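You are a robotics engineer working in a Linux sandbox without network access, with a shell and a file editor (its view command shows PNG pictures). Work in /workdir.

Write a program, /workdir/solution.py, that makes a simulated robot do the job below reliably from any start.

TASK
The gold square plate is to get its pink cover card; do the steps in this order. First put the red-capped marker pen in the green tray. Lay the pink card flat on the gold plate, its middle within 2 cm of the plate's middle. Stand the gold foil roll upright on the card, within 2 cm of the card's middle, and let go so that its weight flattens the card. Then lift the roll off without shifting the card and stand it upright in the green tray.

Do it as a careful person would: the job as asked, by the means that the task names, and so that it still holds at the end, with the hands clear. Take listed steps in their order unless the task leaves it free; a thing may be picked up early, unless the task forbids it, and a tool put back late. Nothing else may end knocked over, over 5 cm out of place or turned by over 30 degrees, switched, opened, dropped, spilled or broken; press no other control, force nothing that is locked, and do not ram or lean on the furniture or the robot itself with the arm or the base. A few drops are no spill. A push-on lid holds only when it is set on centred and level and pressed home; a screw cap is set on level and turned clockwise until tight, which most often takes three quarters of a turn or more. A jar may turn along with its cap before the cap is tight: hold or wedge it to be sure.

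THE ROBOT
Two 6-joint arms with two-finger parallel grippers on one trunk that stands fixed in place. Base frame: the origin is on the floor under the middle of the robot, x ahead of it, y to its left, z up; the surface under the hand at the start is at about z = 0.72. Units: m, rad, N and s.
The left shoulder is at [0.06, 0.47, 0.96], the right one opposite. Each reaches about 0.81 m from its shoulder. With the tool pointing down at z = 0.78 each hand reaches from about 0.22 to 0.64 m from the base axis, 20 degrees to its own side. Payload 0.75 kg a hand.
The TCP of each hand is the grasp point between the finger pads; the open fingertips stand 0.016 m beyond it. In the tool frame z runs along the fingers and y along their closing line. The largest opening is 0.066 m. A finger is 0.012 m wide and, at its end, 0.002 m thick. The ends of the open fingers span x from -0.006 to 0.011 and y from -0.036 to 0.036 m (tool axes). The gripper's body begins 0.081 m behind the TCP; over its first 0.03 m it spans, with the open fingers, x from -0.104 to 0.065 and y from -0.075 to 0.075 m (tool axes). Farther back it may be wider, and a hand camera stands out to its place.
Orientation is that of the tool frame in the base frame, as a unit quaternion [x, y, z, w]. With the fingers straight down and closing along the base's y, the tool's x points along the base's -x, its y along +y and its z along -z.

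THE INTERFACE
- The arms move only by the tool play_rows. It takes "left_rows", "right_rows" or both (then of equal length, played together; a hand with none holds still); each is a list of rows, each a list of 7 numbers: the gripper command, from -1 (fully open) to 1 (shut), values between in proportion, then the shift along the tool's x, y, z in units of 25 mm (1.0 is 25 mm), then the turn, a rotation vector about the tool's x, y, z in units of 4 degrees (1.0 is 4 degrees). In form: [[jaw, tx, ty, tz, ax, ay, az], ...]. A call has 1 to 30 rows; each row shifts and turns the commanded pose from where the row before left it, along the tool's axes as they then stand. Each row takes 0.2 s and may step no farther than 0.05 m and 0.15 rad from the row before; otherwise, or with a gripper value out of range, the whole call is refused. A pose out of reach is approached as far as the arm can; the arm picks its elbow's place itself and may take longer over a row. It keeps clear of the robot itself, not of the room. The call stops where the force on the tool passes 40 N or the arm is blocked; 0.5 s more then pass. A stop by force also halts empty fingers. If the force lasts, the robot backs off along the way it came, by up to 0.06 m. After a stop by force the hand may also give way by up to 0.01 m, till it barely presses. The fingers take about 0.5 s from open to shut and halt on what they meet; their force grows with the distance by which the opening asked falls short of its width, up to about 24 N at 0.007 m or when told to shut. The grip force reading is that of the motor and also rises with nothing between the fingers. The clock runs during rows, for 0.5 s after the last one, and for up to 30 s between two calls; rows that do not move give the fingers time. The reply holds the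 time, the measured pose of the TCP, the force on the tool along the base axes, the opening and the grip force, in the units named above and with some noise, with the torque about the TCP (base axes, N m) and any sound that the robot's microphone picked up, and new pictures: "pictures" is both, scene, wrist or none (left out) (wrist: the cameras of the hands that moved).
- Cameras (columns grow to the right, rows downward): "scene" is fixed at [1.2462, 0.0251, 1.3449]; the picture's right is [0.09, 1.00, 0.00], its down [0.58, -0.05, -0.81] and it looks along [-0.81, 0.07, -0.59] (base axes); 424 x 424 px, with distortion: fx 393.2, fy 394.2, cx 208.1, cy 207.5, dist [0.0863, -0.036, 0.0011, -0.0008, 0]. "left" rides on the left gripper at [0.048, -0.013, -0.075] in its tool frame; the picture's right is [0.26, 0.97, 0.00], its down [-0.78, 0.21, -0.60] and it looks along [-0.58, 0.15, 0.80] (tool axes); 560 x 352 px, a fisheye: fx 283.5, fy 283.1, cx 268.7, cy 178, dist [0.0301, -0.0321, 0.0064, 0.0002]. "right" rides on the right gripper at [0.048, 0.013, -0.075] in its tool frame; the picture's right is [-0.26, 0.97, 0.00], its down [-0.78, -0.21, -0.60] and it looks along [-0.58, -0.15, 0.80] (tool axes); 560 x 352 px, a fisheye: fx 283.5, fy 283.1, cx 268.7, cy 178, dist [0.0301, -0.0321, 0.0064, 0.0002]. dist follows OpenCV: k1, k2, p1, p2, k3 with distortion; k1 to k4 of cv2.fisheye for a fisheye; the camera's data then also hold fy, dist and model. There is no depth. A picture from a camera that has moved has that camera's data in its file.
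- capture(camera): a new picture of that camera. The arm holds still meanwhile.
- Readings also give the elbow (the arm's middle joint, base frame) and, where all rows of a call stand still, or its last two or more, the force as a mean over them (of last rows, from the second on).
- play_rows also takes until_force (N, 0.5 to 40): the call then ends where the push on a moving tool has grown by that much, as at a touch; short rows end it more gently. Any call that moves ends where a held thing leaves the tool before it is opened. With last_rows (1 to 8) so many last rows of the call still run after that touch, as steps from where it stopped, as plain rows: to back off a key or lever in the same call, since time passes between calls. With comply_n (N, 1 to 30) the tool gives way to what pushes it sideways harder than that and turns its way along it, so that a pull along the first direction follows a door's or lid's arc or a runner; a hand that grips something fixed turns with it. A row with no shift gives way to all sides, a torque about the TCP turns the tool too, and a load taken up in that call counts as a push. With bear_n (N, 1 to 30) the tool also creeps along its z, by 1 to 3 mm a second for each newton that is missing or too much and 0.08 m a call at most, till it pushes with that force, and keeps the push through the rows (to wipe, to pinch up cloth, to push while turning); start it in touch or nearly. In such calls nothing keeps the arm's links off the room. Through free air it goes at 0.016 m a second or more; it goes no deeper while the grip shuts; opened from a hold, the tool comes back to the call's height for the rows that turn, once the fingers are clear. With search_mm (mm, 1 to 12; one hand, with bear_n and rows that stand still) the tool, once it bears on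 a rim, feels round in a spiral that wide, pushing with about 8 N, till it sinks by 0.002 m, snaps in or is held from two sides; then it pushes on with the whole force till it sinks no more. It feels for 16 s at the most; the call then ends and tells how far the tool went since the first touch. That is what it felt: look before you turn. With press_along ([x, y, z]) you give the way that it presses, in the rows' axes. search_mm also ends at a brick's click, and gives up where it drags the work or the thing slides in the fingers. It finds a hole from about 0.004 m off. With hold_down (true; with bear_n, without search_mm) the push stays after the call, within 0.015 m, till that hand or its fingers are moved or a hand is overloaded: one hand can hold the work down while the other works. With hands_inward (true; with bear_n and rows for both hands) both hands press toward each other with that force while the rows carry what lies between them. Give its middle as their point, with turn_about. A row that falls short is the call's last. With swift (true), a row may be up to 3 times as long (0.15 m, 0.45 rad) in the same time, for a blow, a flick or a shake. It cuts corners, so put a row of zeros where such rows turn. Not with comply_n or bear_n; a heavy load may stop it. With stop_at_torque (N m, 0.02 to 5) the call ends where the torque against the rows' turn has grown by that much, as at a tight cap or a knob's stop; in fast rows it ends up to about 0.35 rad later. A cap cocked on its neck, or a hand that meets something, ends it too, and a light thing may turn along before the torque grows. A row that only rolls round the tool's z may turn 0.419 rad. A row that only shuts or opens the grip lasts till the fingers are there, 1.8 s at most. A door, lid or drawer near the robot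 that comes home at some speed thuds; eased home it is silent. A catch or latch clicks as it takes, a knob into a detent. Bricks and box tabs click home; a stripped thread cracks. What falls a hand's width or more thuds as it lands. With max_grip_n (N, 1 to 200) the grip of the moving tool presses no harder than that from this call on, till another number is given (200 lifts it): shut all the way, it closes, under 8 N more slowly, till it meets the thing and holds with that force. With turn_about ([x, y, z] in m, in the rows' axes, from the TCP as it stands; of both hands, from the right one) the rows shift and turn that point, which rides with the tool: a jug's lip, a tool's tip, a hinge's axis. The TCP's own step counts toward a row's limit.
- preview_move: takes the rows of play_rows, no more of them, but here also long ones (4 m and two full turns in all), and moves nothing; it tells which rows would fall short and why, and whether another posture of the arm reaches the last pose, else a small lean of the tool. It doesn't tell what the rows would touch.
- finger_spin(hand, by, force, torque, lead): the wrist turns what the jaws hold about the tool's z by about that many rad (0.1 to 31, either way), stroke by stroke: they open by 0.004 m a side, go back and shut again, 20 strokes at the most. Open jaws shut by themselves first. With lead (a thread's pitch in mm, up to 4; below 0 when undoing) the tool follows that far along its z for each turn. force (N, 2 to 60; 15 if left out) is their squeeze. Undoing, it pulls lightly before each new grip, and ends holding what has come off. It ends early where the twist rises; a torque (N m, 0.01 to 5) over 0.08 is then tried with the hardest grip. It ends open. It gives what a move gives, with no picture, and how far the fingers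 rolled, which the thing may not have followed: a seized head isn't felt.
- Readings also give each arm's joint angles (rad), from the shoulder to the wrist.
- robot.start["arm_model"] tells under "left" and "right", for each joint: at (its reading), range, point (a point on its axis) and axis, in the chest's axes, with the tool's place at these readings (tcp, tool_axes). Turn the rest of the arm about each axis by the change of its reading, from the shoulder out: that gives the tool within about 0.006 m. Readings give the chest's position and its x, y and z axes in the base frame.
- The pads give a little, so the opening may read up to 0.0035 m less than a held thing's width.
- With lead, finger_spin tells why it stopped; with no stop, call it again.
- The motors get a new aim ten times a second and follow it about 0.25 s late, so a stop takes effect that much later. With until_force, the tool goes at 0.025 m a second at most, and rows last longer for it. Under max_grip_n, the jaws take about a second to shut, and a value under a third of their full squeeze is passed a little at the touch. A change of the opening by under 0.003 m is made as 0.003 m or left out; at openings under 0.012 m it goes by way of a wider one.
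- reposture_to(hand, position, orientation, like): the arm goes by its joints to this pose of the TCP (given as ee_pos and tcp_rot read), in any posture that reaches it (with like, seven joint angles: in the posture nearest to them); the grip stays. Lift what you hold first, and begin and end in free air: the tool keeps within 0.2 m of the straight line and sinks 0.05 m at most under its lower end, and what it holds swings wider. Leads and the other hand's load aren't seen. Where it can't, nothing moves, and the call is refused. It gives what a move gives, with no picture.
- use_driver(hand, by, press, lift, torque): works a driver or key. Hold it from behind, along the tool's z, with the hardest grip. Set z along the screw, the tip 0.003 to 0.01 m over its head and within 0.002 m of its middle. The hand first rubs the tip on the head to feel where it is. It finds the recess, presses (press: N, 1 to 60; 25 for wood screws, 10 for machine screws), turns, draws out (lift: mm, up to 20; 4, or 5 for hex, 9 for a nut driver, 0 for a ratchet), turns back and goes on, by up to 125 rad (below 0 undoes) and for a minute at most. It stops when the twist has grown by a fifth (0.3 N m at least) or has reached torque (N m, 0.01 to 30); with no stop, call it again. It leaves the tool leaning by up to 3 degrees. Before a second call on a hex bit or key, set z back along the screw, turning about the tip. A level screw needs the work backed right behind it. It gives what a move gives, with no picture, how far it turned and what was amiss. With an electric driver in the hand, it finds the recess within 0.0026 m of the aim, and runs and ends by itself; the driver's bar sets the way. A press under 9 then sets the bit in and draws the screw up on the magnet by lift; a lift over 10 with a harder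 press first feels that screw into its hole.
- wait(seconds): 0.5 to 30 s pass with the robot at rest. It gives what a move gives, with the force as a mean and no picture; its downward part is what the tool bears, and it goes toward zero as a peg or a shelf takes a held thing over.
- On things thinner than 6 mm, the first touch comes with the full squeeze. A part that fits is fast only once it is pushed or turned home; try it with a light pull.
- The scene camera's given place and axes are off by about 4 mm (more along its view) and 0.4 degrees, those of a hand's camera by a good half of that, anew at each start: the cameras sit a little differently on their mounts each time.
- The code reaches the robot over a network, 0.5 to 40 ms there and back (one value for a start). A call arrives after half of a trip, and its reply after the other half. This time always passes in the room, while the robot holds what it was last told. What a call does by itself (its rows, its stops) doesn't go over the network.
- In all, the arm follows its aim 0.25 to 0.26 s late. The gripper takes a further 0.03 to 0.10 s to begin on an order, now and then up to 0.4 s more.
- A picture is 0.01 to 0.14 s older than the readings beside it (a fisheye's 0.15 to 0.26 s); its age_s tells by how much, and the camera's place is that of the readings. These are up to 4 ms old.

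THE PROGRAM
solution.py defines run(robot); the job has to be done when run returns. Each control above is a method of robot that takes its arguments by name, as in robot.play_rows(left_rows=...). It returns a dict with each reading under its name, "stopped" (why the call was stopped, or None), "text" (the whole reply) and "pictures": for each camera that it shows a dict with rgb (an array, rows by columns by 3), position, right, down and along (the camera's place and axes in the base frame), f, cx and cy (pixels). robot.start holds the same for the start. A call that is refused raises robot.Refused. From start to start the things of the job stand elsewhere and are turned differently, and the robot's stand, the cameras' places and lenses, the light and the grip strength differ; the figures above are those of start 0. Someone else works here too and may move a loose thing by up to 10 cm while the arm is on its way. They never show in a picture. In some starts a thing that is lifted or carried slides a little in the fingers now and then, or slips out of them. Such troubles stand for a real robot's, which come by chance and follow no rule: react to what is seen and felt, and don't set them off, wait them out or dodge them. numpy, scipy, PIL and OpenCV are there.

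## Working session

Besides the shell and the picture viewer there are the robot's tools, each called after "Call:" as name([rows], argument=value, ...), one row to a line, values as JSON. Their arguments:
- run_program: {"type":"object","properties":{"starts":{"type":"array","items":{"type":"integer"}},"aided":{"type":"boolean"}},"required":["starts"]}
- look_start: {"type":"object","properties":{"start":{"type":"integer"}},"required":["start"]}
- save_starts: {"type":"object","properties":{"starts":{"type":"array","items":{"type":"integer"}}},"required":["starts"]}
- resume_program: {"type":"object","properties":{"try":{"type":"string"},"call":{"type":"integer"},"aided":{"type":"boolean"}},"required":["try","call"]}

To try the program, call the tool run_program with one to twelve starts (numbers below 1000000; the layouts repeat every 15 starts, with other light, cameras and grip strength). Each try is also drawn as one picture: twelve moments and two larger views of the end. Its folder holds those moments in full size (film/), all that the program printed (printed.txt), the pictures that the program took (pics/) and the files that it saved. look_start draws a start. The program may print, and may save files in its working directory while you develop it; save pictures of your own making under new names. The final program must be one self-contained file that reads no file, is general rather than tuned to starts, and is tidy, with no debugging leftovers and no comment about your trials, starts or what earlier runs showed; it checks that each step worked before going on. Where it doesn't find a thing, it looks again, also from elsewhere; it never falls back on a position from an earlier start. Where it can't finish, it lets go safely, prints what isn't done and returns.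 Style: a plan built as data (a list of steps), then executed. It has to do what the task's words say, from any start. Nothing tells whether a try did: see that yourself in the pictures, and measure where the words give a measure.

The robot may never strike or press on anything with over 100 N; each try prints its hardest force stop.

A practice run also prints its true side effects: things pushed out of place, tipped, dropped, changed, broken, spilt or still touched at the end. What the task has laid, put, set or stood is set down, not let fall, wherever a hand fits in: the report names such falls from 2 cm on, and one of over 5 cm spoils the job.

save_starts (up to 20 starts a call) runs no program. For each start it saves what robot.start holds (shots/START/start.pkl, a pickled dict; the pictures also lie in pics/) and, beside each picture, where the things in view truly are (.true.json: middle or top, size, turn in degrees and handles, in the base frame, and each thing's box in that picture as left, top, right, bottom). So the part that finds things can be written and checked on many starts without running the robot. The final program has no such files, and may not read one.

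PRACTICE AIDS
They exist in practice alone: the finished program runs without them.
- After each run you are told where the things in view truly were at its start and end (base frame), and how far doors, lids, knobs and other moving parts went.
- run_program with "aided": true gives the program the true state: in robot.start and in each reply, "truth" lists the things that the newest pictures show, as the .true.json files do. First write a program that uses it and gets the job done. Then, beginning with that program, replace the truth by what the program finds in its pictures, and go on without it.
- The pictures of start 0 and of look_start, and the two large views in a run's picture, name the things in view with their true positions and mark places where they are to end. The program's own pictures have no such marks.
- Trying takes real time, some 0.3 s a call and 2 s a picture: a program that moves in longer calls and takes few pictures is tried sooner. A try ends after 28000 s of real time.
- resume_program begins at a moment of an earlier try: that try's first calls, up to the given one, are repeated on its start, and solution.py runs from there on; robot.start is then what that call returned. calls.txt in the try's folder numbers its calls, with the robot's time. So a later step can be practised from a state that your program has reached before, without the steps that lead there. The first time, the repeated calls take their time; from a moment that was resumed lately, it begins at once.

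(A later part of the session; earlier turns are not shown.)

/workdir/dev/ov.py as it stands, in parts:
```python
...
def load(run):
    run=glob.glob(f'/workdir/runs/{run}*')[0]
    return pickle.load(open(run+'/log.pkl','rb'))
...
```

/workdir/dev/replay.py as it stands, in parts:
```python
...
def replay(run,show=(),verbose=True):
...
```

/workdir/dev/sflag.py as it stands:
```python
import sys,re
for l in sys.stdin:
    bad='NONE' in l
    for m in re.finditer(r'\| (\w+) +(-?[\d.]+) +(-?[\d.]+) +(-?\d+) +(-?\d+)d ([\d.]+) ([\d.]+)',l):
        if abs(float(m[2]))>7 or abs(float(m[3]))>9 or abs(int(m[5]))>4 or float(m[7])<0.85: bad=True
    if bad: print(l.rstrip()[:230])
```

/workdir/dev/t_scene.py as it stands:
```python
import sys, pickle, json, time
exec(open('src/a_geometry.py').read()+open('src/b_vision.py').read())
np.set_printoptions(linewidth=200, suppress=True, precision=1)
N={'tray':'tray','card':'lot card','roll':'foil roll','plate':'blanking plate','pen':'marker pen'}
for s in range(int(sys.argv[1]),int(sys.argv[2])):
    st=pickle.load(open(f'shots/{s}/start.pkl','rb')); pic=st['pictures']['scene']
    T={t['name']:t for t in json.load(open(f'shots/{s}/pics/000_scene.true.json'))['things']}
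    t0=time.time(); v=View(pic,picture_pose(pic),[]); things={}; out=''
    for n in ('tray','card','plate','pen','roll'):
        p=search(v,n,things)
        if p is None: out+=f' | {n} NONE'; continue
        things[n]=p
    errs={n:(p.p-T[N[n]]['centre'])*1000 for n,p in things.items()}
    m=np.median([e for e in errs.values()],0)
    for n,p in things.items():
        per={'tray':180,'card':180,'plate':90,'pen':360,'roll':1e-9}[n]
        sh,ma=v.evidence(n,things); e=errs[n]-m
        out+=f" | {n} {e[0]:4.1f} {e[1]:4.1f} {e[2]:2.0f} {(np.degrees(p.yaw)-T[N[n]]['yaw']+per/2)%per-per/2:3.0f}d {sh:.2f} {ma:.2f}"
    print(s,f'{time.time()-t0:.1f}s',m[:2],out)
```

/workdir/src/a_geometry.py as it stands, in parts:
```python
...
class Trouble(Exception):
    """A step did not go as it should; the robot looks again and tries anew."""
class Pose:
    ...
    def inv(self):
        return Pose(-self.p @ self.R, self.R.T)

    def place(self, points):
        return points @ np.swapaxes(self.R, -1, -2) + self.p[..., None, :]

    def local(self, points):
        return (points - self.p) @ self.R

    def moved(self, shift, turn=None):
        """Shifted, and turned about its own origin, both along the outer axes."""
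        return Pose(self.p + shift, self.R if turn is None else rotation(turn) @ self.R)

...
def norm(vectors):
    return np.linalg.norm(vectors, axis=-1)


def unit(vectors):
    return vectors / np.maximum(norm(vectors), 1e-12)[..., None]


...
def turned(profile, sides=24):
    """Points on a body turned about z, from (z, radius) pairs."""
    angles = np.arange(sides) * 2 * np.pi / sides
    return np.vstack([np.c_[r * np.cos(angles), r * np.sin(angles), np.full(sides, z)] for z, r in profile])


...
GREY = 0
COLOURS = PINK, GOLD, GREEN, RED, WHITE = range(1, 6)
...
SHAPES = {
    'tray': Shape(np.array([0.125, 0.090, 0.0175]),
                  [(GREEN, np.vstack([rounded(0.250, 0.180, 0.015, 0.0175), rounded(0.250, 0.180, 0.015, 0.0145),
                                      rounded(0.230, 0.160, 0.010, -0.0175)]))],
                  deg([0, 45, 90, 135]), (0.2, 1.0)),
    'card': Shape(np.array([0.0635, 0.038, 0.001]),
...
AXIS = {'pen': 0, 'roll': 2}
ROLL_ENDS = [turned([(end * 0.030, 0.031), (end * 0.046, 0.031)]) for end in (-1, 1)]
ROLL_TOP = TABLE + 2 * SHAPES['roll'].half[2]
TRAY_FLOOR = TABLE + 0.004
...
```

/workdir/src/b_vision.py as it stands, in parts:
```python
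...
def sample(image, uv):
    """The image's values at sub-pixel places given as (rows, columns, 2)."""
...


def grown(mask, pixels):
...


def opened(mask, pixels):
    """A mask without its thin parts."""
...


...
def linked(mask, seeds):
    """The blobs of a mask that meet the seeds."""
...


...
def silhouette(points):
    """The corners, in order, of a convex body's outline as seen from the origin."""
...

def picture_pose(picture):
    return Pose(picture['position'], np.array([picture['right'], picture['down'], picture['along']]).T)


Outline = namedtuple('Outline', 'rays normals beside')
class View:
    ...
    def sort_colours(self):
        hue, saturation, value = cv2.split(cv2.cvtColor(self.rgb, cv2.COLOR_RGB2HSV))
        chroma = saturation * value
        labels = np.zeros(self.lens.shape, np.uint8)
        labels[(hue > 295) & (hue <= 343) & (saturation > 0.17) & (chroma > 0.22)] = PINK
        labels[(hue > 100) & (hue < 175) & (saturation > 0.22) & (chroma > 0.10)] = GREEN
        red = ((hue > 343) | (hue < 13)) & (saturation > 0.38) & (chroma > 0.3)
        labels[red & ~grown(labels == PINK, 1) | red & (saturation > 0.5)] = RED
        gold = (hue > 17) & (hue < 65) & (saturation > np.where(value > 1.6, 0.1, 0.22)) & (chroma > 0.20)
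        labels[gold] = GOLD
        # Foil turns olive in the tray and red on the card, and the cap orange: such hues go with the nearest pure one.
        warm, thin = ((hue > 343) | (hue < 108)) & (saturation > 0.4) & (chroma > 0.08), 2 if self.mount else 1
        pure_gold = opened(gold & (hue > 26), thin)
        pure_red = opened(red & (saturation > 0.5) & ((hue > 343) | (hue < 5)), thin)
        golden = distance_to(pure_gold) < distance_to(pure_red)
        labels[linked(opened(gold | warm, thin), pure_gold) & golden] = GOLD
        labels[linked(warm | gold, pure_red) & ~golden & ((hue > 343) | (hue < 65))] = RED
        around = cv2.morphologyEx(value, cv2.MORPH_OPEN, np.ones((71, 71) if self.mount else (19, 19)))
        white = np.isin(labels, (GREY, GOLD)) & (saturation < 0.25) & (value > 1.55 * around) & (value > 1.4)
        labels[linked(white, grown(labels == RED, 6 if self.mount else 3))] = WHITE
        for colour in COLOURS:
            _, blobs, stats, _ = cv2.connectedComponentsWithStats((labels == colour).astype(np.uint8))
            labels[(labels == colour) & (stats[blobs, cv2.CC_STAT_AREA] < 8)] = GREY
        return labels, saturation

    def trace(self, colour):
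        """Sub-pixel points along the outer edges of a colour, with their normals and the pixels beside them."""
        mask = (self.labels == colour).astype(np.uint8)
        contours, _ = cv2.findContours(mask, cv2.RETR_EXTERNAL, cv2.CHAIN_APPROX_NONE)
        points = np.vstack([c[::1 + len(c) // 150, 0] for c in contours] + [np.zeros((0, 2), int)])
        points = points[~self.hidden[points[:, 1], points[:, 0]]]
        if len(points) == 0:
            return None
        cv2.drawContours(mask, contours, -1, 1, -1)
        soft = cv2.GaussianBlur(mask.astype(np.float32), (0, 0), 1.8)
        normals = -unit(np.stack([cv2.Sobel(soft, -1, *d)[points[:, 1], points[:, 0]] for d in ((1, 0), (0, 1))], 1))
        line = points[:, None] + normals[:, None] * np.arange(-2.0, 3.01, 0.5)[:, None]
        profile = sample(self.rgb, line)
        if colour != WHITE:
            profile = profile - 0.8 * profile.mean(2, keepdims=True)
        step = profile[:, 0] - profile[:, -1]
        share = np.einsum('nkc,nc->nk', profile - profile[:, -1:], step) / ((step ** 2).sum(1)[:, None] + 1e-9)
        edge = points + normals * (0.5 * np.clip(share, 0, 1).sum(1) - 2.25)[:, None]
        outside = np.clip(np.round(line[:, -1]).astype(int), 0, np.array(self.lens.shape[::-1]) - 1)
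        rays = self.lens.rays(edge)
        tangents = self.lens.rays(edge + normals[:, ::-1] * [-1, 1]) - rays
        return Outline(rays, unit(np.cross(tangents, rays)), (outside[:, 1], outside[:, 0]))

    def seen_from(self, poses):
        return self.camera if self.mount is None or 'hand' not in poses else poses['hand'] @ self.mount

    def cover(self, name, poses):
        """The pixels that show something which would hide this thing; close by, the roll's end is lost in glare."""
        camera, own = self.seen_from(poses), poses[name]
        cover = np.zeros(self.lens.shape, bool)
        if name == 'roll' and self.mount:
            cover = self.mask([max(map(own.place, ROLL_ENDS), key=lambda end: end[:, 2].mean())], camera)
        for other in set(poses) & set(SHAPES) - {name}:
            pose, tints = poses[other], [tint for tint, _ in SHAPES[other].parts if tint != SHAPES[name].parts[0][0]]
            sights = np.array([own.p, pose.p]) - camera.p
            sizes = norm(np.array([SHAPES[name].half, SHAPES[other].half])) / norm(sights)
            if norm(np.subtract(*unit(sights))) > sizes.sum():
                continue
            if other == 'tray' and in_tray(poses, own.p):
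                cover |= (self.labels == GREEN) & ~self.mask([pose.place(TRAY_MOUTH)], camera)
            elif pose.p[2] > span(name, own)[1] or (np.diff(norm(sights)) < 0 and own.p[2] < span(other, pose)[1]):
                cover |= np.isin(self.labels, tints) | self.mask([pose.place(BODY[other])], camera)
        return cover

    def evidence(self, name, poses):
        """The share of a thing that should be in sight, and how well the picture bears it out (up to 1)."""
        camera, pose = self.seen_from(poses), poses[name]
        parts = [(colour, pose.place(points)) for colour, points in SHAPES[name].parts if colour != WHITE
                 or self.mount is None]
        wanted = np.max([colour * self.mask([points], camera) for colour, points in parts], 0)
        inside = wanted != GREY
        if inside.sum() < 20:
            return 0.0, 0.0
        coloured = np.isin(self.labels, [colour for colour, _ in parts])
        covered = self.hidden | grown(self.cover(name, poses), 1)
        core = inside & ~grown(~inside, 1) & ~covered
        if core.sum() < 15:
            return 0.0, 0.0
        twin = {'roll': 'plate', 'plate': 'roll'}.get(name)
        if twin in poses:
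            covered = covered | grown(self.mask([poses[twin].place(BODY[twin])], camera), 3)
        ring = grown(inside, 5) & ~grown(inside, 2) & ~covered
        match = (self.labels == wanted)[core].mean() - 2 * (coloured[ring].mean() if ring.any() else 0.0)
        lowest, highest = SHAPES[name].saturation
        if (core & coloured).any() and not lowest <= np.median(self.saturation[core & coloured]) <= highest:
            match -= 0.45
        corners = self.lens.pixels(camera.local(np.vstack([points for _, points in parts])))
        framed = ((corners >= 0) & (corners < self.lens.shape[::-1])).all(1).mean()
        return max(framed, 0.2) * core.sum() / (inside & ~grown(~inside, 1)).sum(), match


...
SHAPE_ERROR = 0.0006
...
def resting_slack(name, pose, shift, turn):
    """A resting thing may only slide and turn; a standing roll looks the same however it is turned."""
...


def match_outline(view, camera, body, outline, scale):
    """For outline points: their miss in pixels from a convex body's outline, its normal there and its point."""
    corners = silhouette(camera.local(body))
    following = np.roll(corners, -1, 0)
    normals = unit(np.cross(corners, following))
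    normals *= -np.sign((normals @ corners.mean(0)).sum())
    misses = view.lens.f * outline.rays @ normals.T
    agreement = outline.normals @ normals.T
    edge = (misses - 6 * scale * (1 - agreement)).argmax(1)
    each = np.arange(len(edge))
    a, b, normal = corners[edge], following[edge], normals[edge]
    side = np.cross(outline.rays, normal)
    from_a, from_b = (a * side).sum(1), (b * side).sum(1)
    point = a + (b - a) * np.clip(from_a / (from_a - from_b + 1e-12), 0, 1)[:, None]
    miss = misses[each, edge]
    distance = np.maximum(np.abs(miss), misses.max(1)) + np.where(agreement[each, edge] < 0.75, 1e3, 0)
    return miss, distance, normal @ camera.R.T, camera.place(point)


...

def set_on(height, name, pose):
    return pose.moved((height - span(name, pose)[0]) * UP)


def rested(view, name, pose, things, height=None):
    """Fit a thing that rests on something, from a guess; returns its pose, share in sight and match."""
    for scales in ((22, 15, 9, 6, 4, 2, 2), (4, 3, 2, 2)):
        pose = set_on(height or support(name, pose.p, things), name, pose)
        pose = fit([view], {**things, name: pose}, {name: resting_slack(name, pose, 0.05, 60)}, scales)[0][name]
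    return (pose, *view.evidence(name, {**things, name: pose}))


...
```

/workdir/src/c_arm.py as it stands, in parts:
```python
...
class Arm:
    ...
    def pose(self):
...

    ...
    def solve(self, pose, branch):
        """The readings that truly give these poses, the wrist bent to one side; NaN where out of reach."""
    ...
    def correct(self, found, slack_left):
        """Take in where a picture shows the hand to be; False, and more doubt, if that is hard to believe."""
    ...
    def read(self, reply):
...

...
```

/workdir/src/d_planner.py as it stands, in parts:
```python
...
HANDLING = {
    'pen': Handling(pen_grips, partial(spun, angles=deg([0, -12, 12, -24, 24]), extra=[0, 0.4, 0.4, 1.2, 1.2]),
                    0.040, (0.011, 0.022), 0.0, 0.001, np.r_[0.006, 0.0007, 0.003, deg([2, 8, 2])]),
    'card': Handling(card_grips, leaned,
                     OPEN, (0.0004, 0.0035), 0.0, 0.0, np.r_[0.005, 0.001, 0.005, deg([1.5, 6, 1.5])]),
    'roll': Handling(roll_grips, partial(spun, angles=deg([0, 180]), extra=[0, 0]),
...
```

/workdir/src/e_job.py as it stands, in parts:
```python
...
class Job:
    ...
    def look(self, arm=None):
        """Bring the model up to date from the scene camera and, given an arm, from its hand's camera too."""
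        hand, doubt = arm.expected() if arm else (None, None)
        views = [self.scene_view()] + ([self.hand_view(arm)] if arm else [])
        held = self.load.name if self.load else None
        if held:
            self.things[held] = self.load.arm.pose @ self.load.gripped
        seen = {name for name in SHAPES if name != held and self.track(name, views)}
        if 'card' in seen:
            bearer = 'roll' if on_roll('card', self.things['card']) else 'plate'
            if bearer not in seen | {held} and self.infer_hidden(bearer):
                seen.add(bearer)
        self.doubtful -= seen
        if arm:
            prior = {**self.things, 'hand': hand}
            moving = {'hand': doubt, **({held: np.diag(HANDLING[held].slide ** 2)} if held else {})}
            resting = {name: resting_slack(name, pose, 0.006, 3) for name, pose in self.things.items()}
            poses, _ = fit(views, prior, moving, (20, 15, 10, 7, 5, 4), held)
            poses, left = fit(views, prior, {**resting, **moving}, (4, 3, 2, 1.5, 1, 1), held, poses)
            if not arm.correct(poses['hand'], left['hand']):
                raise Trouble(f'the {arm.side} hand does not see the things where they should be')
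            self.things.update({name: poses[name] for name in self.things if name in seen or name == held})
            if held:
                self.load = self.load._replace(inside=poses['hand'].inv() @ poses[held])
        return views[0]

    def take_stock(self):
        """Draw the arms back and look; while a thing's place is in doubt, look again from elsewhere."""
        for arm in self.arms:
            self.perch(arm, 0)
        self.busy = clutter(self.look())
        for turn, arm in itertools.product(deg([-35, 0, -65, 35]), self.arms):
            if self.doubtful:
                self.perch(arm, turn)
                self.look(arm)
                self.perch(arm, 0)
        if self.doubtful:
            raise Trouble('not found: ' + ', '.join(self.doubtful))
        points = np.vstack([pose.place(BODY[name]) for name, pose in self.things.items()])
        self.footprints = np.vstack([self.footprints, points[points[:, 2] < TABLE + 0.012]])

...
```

View /workdir/pics/ov.png

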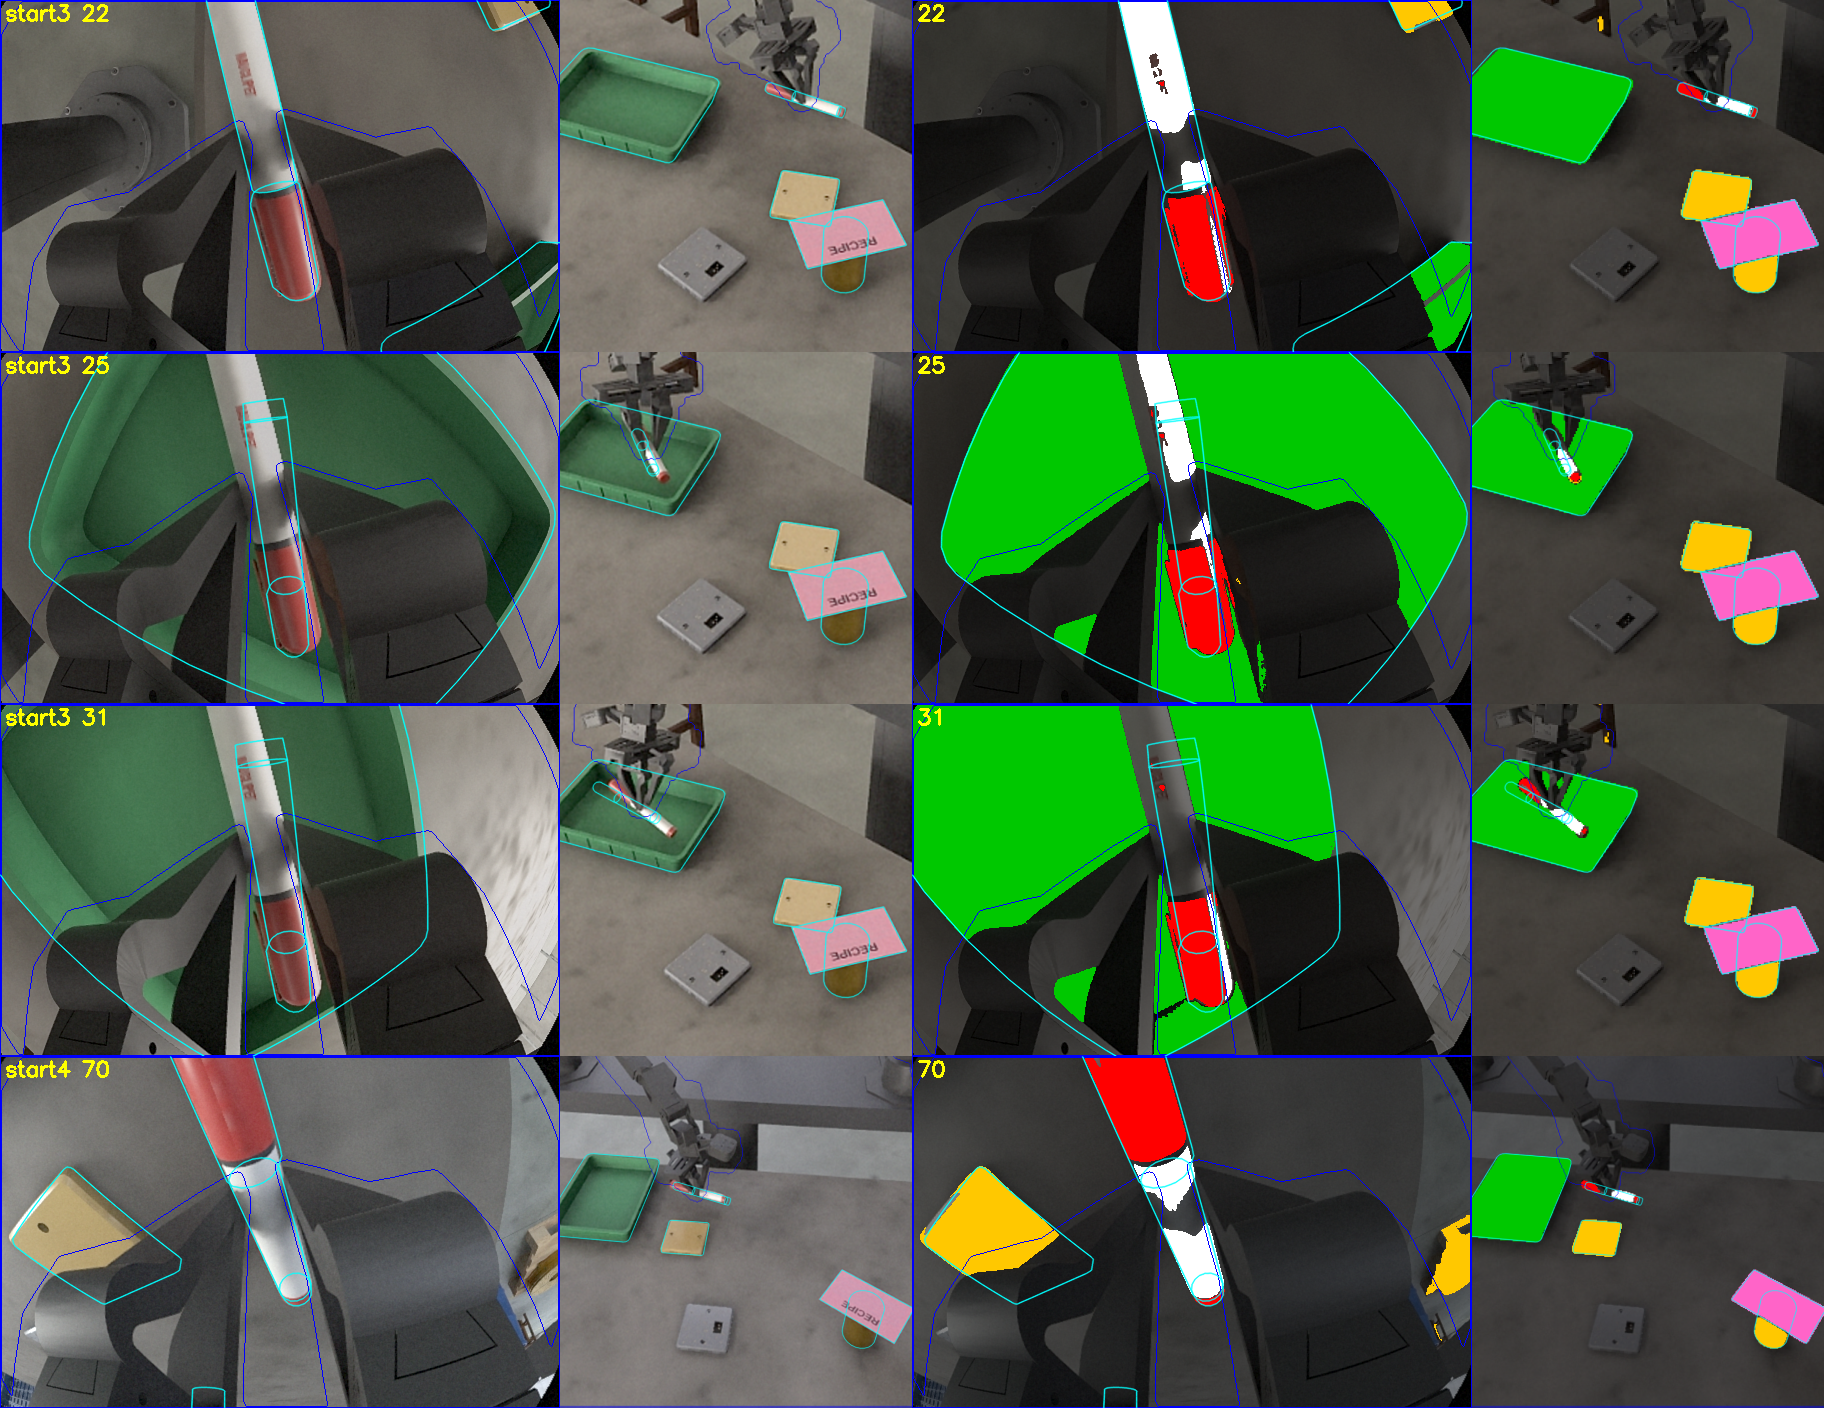

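```bash
cd /workdir && python3 - <<'E'
p='src/b_vision.py'; s=open(p).read()
old=s[s.index("    def trace(self, colour):"):s.index("    def seen_from(self")]
new='''    def trace(self, colour):
        """Sub-pixel points along the sharp outer edges of a colour, with their normals and the pixels beside them."""
        mask = (opened(self.labels == colour, 1) if self.mount else self.labels == colour).astype(np.uint8)
        contours, _ = cv2.findContours(mask, cv2.RETR_EXTERNAL, cv2.CHAIN_APPROX_NONE)
        points = np.vstack([c[::3 if self.mount else 1, 0] for c in contours] + [np.zeros((0, 2), int)])
        points = points[~self.hidden[points[:, 1], points[:, 0]]]
        if len(points) == 0:
            return None
        cv2.drawContours(mask, contours, -1, 1, -1)
        soft = cv2.GaussianBlur(mask.astype(np.float32), (0, 0), 1.8)
        normals = -unit(np.stack([cv2.Sobel(soft, -1, *d)[points[:, 1], points[:, 0]] for d in ((1, 0), (0, 1))], 1))
        line = points[:, None] + normals[:, None] * np.r_[-7, np.arange(-2.0, 3.01, 0.5), 8][:, None]
        profile = sample(self.rgb, line)
        near, far = (norm(profile[:, i] - profile[:, -1 - i]) for i in (1, 0))
        sharp = (near > 0.55 * far) & (near > 0.1 * norm(profile[:, 1]))
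        profile = profile[:, 1:-1] - (colour != WHITE) * 0.8 * profile[:, 1:-1].mean(2, keepdims=True)
        step = profile[:, 0] - profile[:, -1]
        share = np.einsum('nkc,nc->nk', profile - profile[:, -1:], step) / ((step ** 2).sum(1)[:, None] + 1e-9)
        edge = points + normals * (0.5 * np.clip(share, 0, 1).sum(1) - 2.25)[:, None]
        outside = np.clip(np.round(line[sharp, -2]).astype(int), 0, np.array(self.lens.shape[::-1]) - 1)
        rays = self.lens.rays(edge)
        normals = unit(np.cross(self.lens.rays(edge + normals[:, ::-1] * [-1, 1]) - rays, rays))
        return Outline(rays[sharp], normals[sharp], (outside[:, 1], outside[:, 0])) if sharp.any() else None

'''
s=s.replace(old,new)
s=s.replace('''"""The pixels that show something which would hide this thing; close by, the roll's end is lost in glare."""''','''"""The pixels that show something which would hide this thing."""''')
s=s.replace('''        if name == 'roll' and self.mount:
            cover = self.mask([max(map(own.place, ROLL_ENDS), key=lambda end: end[:, 2].mean())], camera)
''','')
s=s.replace('''        core = inside & ~grown(~inside, 1) & ~covered
''','''        if name == 'roll' and self.mount:
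            covered |= self.mask([pose.place(facing_end(pose, camera))], camera)
        core = inside & ~grown(~inside, 1) & ~covered
''')
s=s.replace('''def picture_pose(picture):''','''def facing_end(roll, camera):
    """The roll's end that is turned to the camera: glare can take its colour away."""
    return turned([(0.0405 * np.sign(roll.local(camera.p)[2]), 0.0262)])


def picture_pose(picture):''')
old=s[s.index("def match_outline("):s.index("def set_on(")]
new='''def match_outline(view, camera, body, outline, side, scale):
    """For outline points: their miss in pixels from a convex body's outline, its normal there and its point.

    The colour lies inside that outline if side is 1, and outside it if side is -1.
    """
    corners = silhouette(camera.local(body))
    following = np.roll(corners, -1, 0)
    normals = unit(np.cross(corners, following))
    normals *= -np.sign((normals @ corners.mean(0)).sum())
    misses = view.lens.f * outline.rays @ normals.T
    agreement = side * outline.normals @ normals.T
    edge = (misses - 6 * scale * (1 - agreement)).argmax(1)
    each = np.arange(len(edge))
    a, b, normal = corners[edge], following[edge], normals[edge]
    across = np.cross(outline.rays, normal)
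    from_a, from_b = (a * across).sum(1), (b * across).sum(1)
    point = a + (b - a) * np.clip(from_a / (from_a - from_b + 1e-12), 0, 1)[:, None]
    miss = misses[each, edge]
    distance = np.maximum(np.abs(miss), misses.max(1)) + np.where(agreement[each, edge] < 0.75, 1e3, 0)
    return miss, distance, normal @ camera.R.T, camera.place(point)


Part = namedtuple('Part', 'name points side usable')
Fit = namedtuple('Fit', 'poses slacks score')


def parts_of_colour(view, colour, poses):
    """The parts that may own a colour's edge points, each with the points at which nothing hides it."""
    parts = [(name, points, 1) for name in poses if name in SHAPES for tint, points in SHAPES[name].parts
             if tint == colour]
    if colour == GOLD and 'roll' in poses and view.mount:
        parts.append(('roll', facing_end(poses['roll'], view.seen_from(poses)), -1))
    return [Part(*part, ~view.cover(part[0], poses)[view.outlines[colour].beside]) for part in parts]


def fit(views, prior, slacks, scales, held=None, start=None):
    """Move the poses named in slacks, 'hand' among them, till the things' outlines lie on the pictures' edges.

    Scales tell, round by round, how many mm off an edge may be. The held thing rides with the hand, and its
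    slack is along the hand's axes. Returns the poses, the slack left in them, and how much they explain.
    """
    poses = dict(start or prior)
    columns = {name: slice(6 * i, 6 * i + 6) for i, name in enumerate(slacks)}
    colours = {tint for name in (SHAPES if 'hand' in slacks else slacks) for tint, _ in SHAPES[name].parts}
    pieces = [(view, view.outlines[colour], parts_of_colour(view, colour, poses))
              for view in views for colour in colours if view.outlines[colour]]
    for scale in scales:
        normal_matrix, gradient, score = np.zeros((6 * len(slacks),) * 2), np.zeros(6 * len(slacks)), 0.0
        for name, spread in slacks.items():
            expected, axes = prior[name], np.eye(3)
            if name == held:
                expected, axes = poses['hand'] @ prior['hand'].inv() @ expected, poses['hand'].R
            axes, offset = np.kron(np.eye(2), axes), poses[name].offset(expected)
            weight = axes @ np.linalg.inv(spread) @ axes.T
            normal_matrix[columns[name], columns[name]] = weight
            gradient[columns[name]] = weight @ offset
            score -= offset @ weight @ offset
        for view, outline, parts in pieces:
            camera = view.seen_from(poses)
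            widths = np.clip([0.001 * scale * view.lens.f / norm(poses[part.name].p - camera.p) for part in parts],
                             2 if view.mount else 1, 40)
            matches = [match_outline(view, camera, poses[part.name].place(part.points), outline, part.side, width)
                       for part, width in zip(parts, widths)]
            owner = np.argmin([distance for _, distance, _, _ in matches], 0) if parts else None
            for i, (part, (miss, distance, normal, point), width) in enumerate(zip(parts, matches, widths)):
                weight = ((owner == i) & part.usable) * np.maximum(1 - (distance / (2.5 * width)) ** 2, 0) ** 2
                score += weight.sum()
                magnified = view.lens.f / norm(point - camera.p)
                weight *= (12 if view.mount else 3) / (weight.sum() + 25)
                weight /= max(1.0, width / 4) ** 2 + (SHAPE_ERROR * magnified) ** 2
                push = -normal * magnified[:, None]
                jacobian = np.zeros((len(miss), len(gradient)))
                for mover, share in ((part.name, 1), ('hand', (part.name == held) - (view.mount is not None))):
                    if mover in slacks:
                        jacobian[:, columns[mover]] = share * np.c_[push, np.cross(point - poses[mover].p, push)]
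                normal_matrix += jacobian.T @ (jacobian * weight[:, None])
                gradient += jacobian.T @ (miss * weight)
        step, hand = -np.linalg.solve(normal_matrix, gradient), poses.get('hand')
        for name in slacks:
            poses[name] = poses[name].moved(step[columns[name]][:3], step[columns[name]][3:])
        if held:
            poses[held] = poses['hand'] @ hand.inv() @ poses[held]
    covariance = np.linalg.inv(normal_matrix)
    return Fit(poses, {name: covariance[part, part] for name, part in columns.items()}, score)


'''
s=s.replace(old,new)
s=s.replace("{name: resting_slack(name, pose, 0.05, 60)}, scales)[0][name]","{name: resting_slack(name, pose, 0.05, 60)}, scales).poses[name]")
s=s.replace('''        for colour in COLOURS:
            _, blobs, stats, _ = cv2.connectedComponentsWithStats((labels == colour)''','''        if self.mount:
            labels[(labels == RED) & ~linked(labels == RED, opened(labels == RED, 2))] = GREY
        for colour in COLOURS:
            _, blobs, stats, _ = cv2.connectedComponentsWithStats((labels == colour)''')
open(p,'w').write(s)
p='src/a_geometry.py'; s=open(p).read()
s=s.replace("ROLL_ENDS = [turned([(end * 0.030, 0.031), (end * 0.046, 0.031)]) for end in (-1, 1)]\n","")
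open(p,'w').write(s)

p='src/e_job.py'; s=open(p).read()
old=s[s.index("        if arm:\n            prior ="):s.index("    def take_stock")]
new='''        if arm:
            poses = self.locate(arm, hand, doubt, views, held)
            self.things.update({name: poses[name] for name in self.things if name in seen or name == held})
            if held:
                self.load = self.load._replace(inside=poses['hand'].inv() @ poses[held])
        return views[0]

    def locate(self, arm, hand, doubt, views, held):
        """Fit the hand to the things, then all together. A load has slid only if that explains the pictures better."""
        coarse, fine = (20, 15, 10, 7, 5, 4), (4, 3, 2, 1.5, 1, 1)
        prior, slacks = {**self.things, 'hand': hand}, {'hand': doubt}
        starts = [fit(views, prior, slacks, coarse, held).poses]
        if held:
            slacks[held] = np.diag(HANDLING[held].slide ** 2)
            starts.append(fit(views, prior, slacks, coarse, held, starts[0]).poses)
        slacks = {**{name: resting_slack(name, pose, 0.006, 3) for name, pose in self.things.items()}, **slacks}
        best = max((fit(views, prior, slacks, fine, held, start) for start in starts), key=lambda found: found.score)
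        if not arm.correct(best.poses['hand'], best.slacks['hand']):
            raise Trouble(f'the {arm.side} hand does not see the things where they should be')
        return best.poses

'''
s=s.replace(old,new)
s=s.replace("self.things[held] = self.load.arm.pose @ self.load.gripped","self.things[held] = self.load.arm.pose @ self.load.inside")
open(p,'w').write(s)
E
cat > dev/rq.sh <<'E'
#!/bin/bash
# rq.sh RUN[:upto] ... : quiet replays, two at a time
printf '%s\n' "$@" | xargs -P2 -I{} bash -c 'a={}; r=${a%%:*}; u=${a##*:}; [ "$u" = "$r" ] && u=999; UPTO=$u python3 /workdir/dev/replay.py -q $r > /tmp/rq_$r.txt 2>&1'
for a in "$@"; do cut -c1-235 /tmp/rq_${a%%:*}.txt; done
E
chmod +x dev/rq.sh; dev/rq.sh 008_start0 008_start1:165 009_start0:97 009_start2 009_start3:97 009_start4:140;  (python3 dev/t_scene.py 0 30 > /tmp/s0.txt & python3 dev/t_scene.py 30 60 > /tmp/s1.txt; wait; cat /tmp/s0.txt /tmp/s1.txt | python3 dev/sflag.py)
```

```text
== 008_start0
 28 0.3s tray[1,1,1] card[-1,0,0] roll[-2,0,1] plate[0,0,1] pen![1,0,0] | r [ 9.  1. -3.] [-2.1  0.3  1.2] loc [-0.3  1.4  1.6] | slid [1.7 0.7 1.4] [-2.2 -3.1 -3.4] tilt 1/4
== 008_start1
 33 0.6s tray[0,-5,1] card[1,2,0] roll[2,1,1] plate[0,0,1] pen![0,-2,1] | l [-0.1 13.1  0. ] [ 3.7 -2.8  2.3] loc [ 0.2  0.7 -0.8] | slid [0.3 0.4 0.3] [ 0.5  4.6 -2.3] tilt 4/18
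== 009_start0
== 009_start2
134 0.3s tray[1,-3,1] card[0,0,0] roll![0,-2,-2] plate[2,-1,1] pen[-1,-2,0] | r [-2.1  6.7  1.7] [-0.   0.6 -1.2] loc [-1.3 -0.1  0.1] | slid [ 2.3 -1.3  6. ] [0.2 0.6 0. ] tilt 1/2
== 009_start3
 22 0.3s tray[2,-3,1] card[-1,0,0] roll[0,-1,1] plate[0,0,1] pen![2,-8,-5] | r [ 8.8 -7.3 -2.5] [-0.4  1.4 -1.4] loc [ 0.6  0.  -0.1] | slid [-8.8 -1.3  1.3] [-0.1  6.4  2.5] tilt 6/2
 25 0.3s tray[2,-1,1] card[-1,0,0] roll[-1,-1,1] plate[0,0,1] pen![-3,-9,-5] | r [ 6.6 -6.9 -1.5] [ 0.4  1.7 -1.6] loc [-0.1  0.5  0.8] | slid [-11.   -1.6   2.8] [0.5 6.2 2.7] tilt 6/2
 28 0.2s tray[1,0,1] card[-1,0,0] roll[-1,-1,1] plate[0,0,1] pen![0,-9,-3] | r [ 6.5 -6.3 -1.1] [ 0.4  1.3 -1.8] loc [-0.3  1.   1.2] | slid [-10.9  -2.    4.1] [1.2 4.  2.3] tilt 14/17
 31 0.2s tray[1,0,1] card[-1,0,0] roll[-1,-1,1] plate[0,0,1] pen![0,-8,-4] | r [ 4.8 -5.1 -1.2] [ 0.3  1.2 -1.9] loc [-1.3  1.5  0.9] | slid [-10.8  -2.4   4.4] [2.  3.3 2.1] tilt 18/21
== 009_start4
 70 0.2s tray[4,-2,1] card[-1,0,0] roll[-1,1,1] plate[1,-1,1] pen![3,9,-2] | r [-0.4  0.1  5.3] [-0.7  3.6 -1.2] loc [-0.8 -0.3  2. ] | slid [-3.3 -1.6  1.3] [0.4 1.2 0.2] tilt 2/72
 74 0.2s tray[3,-2,1] card[-1,0,0] roll[-1,1,1] plate[1,-1,1] pen![-12,3,-6] | r [0.7 3.6 4.2] [-0.2  2.3 -1.4] loc [ 0.7  0.  -1.1] | slid [-4.1 -1.7  2.6] [0.6 0.9 0.2] tilt 1/73
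135 0.4s tray[4,-1,1] card[0,0,0] roll![0,1,-4] plate[1,-1,1] pen[2,0,-1] | l [-4.   9.4  5.9] [ 0.2 -1.9  1.1] loc [-1.   0.2  1.1] | slid [3.  0.3 2.8] [ 0.8  5.8 -0.6] tilt 4/1
7 0.8s [-3.4  2.1]  | tray -1.9  0.1  0  -1d 1.00 1.00 | card  0.2  0.0 -0  -0d 1.00 1.00 | plate -1.7  0.2  0  -1d 1.00 1.00 | pen  0.5 -1.5 -0  -0d 1.00 0.82 | roll  0.0 -0.2  0  -0d 0.36 1.00
11 0.7s [-3.1  2.4]  | tray  3.2 -1.6  0   1d 1.00 0.97 | card -0.4  2.2 -0   1d 1.00 0.99 | plate  0.4  0.0  0  -1d 1.00 1.00 | pen -0.3 -3.9 -0   1d 1.00 0.82 | roll  0.0  2.2  0  -0d 0.44 1.00
14 0.6s [-4.3  5.1]  | roll NONE | tray  2.1 -0.7  0  -1d 1.00 1.00 | card -0.1  3.2 -0  -0d 1.00 1.00 | plate  0.1  0.7  0  -0d 1.00 1.00 | pen -0.6 -0.8 -0  -1d 1.00 0.91
19 0.9s [ 0.7 -1.2]  | tray -1.0  5.2  0   0d 1.00 0.95 | card  0.9 -3.1 -0  -0d 1.00 0.99 | plate  0.0  0.0  0  -0d 1.00 1.00 | pen -0.9  0.0 -0  -1d 1.00 0.84 | roll  1.4 -2.7  0  -0d 0.43 1.00
31 0.5s [-12.9   6.1]  | roll NONE | tray  0.8 -2.7  0  -0d 1.00 1.00 | card  1.7  0.1 -0   0d 1.00 1.00 | plate -1.3  0.4  0  -0d 1.00 1.00 | pen -0.8 -0.1 -0   0d 1.00 0.92
45 0.6s [ 8.5 -2.1]  | tray  0.3  9.4  0   0d 1.00 0.95 | card -3.9  0.0 -0   0d 1.00 1.00 | plate  0.0  2.6  0   0d 1.00 0.99 | pen  3.9 -0.6 -0   1d 1.00 0.85 | roll -4.4 -0.2  0   0d 0.34 1.00
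51 0.6s [ 0.3 -1. ]  | roll NONE | tray  0.5 -1.1  0   0d 1.00 1.00 | card -0.5  0.9 -0   0d 1.00 1.00 | plate -0.7  0.2  0  -0d 1.00 1.00 | pen  1.5 -0.2 -0  -0d 1.00 0.97
```

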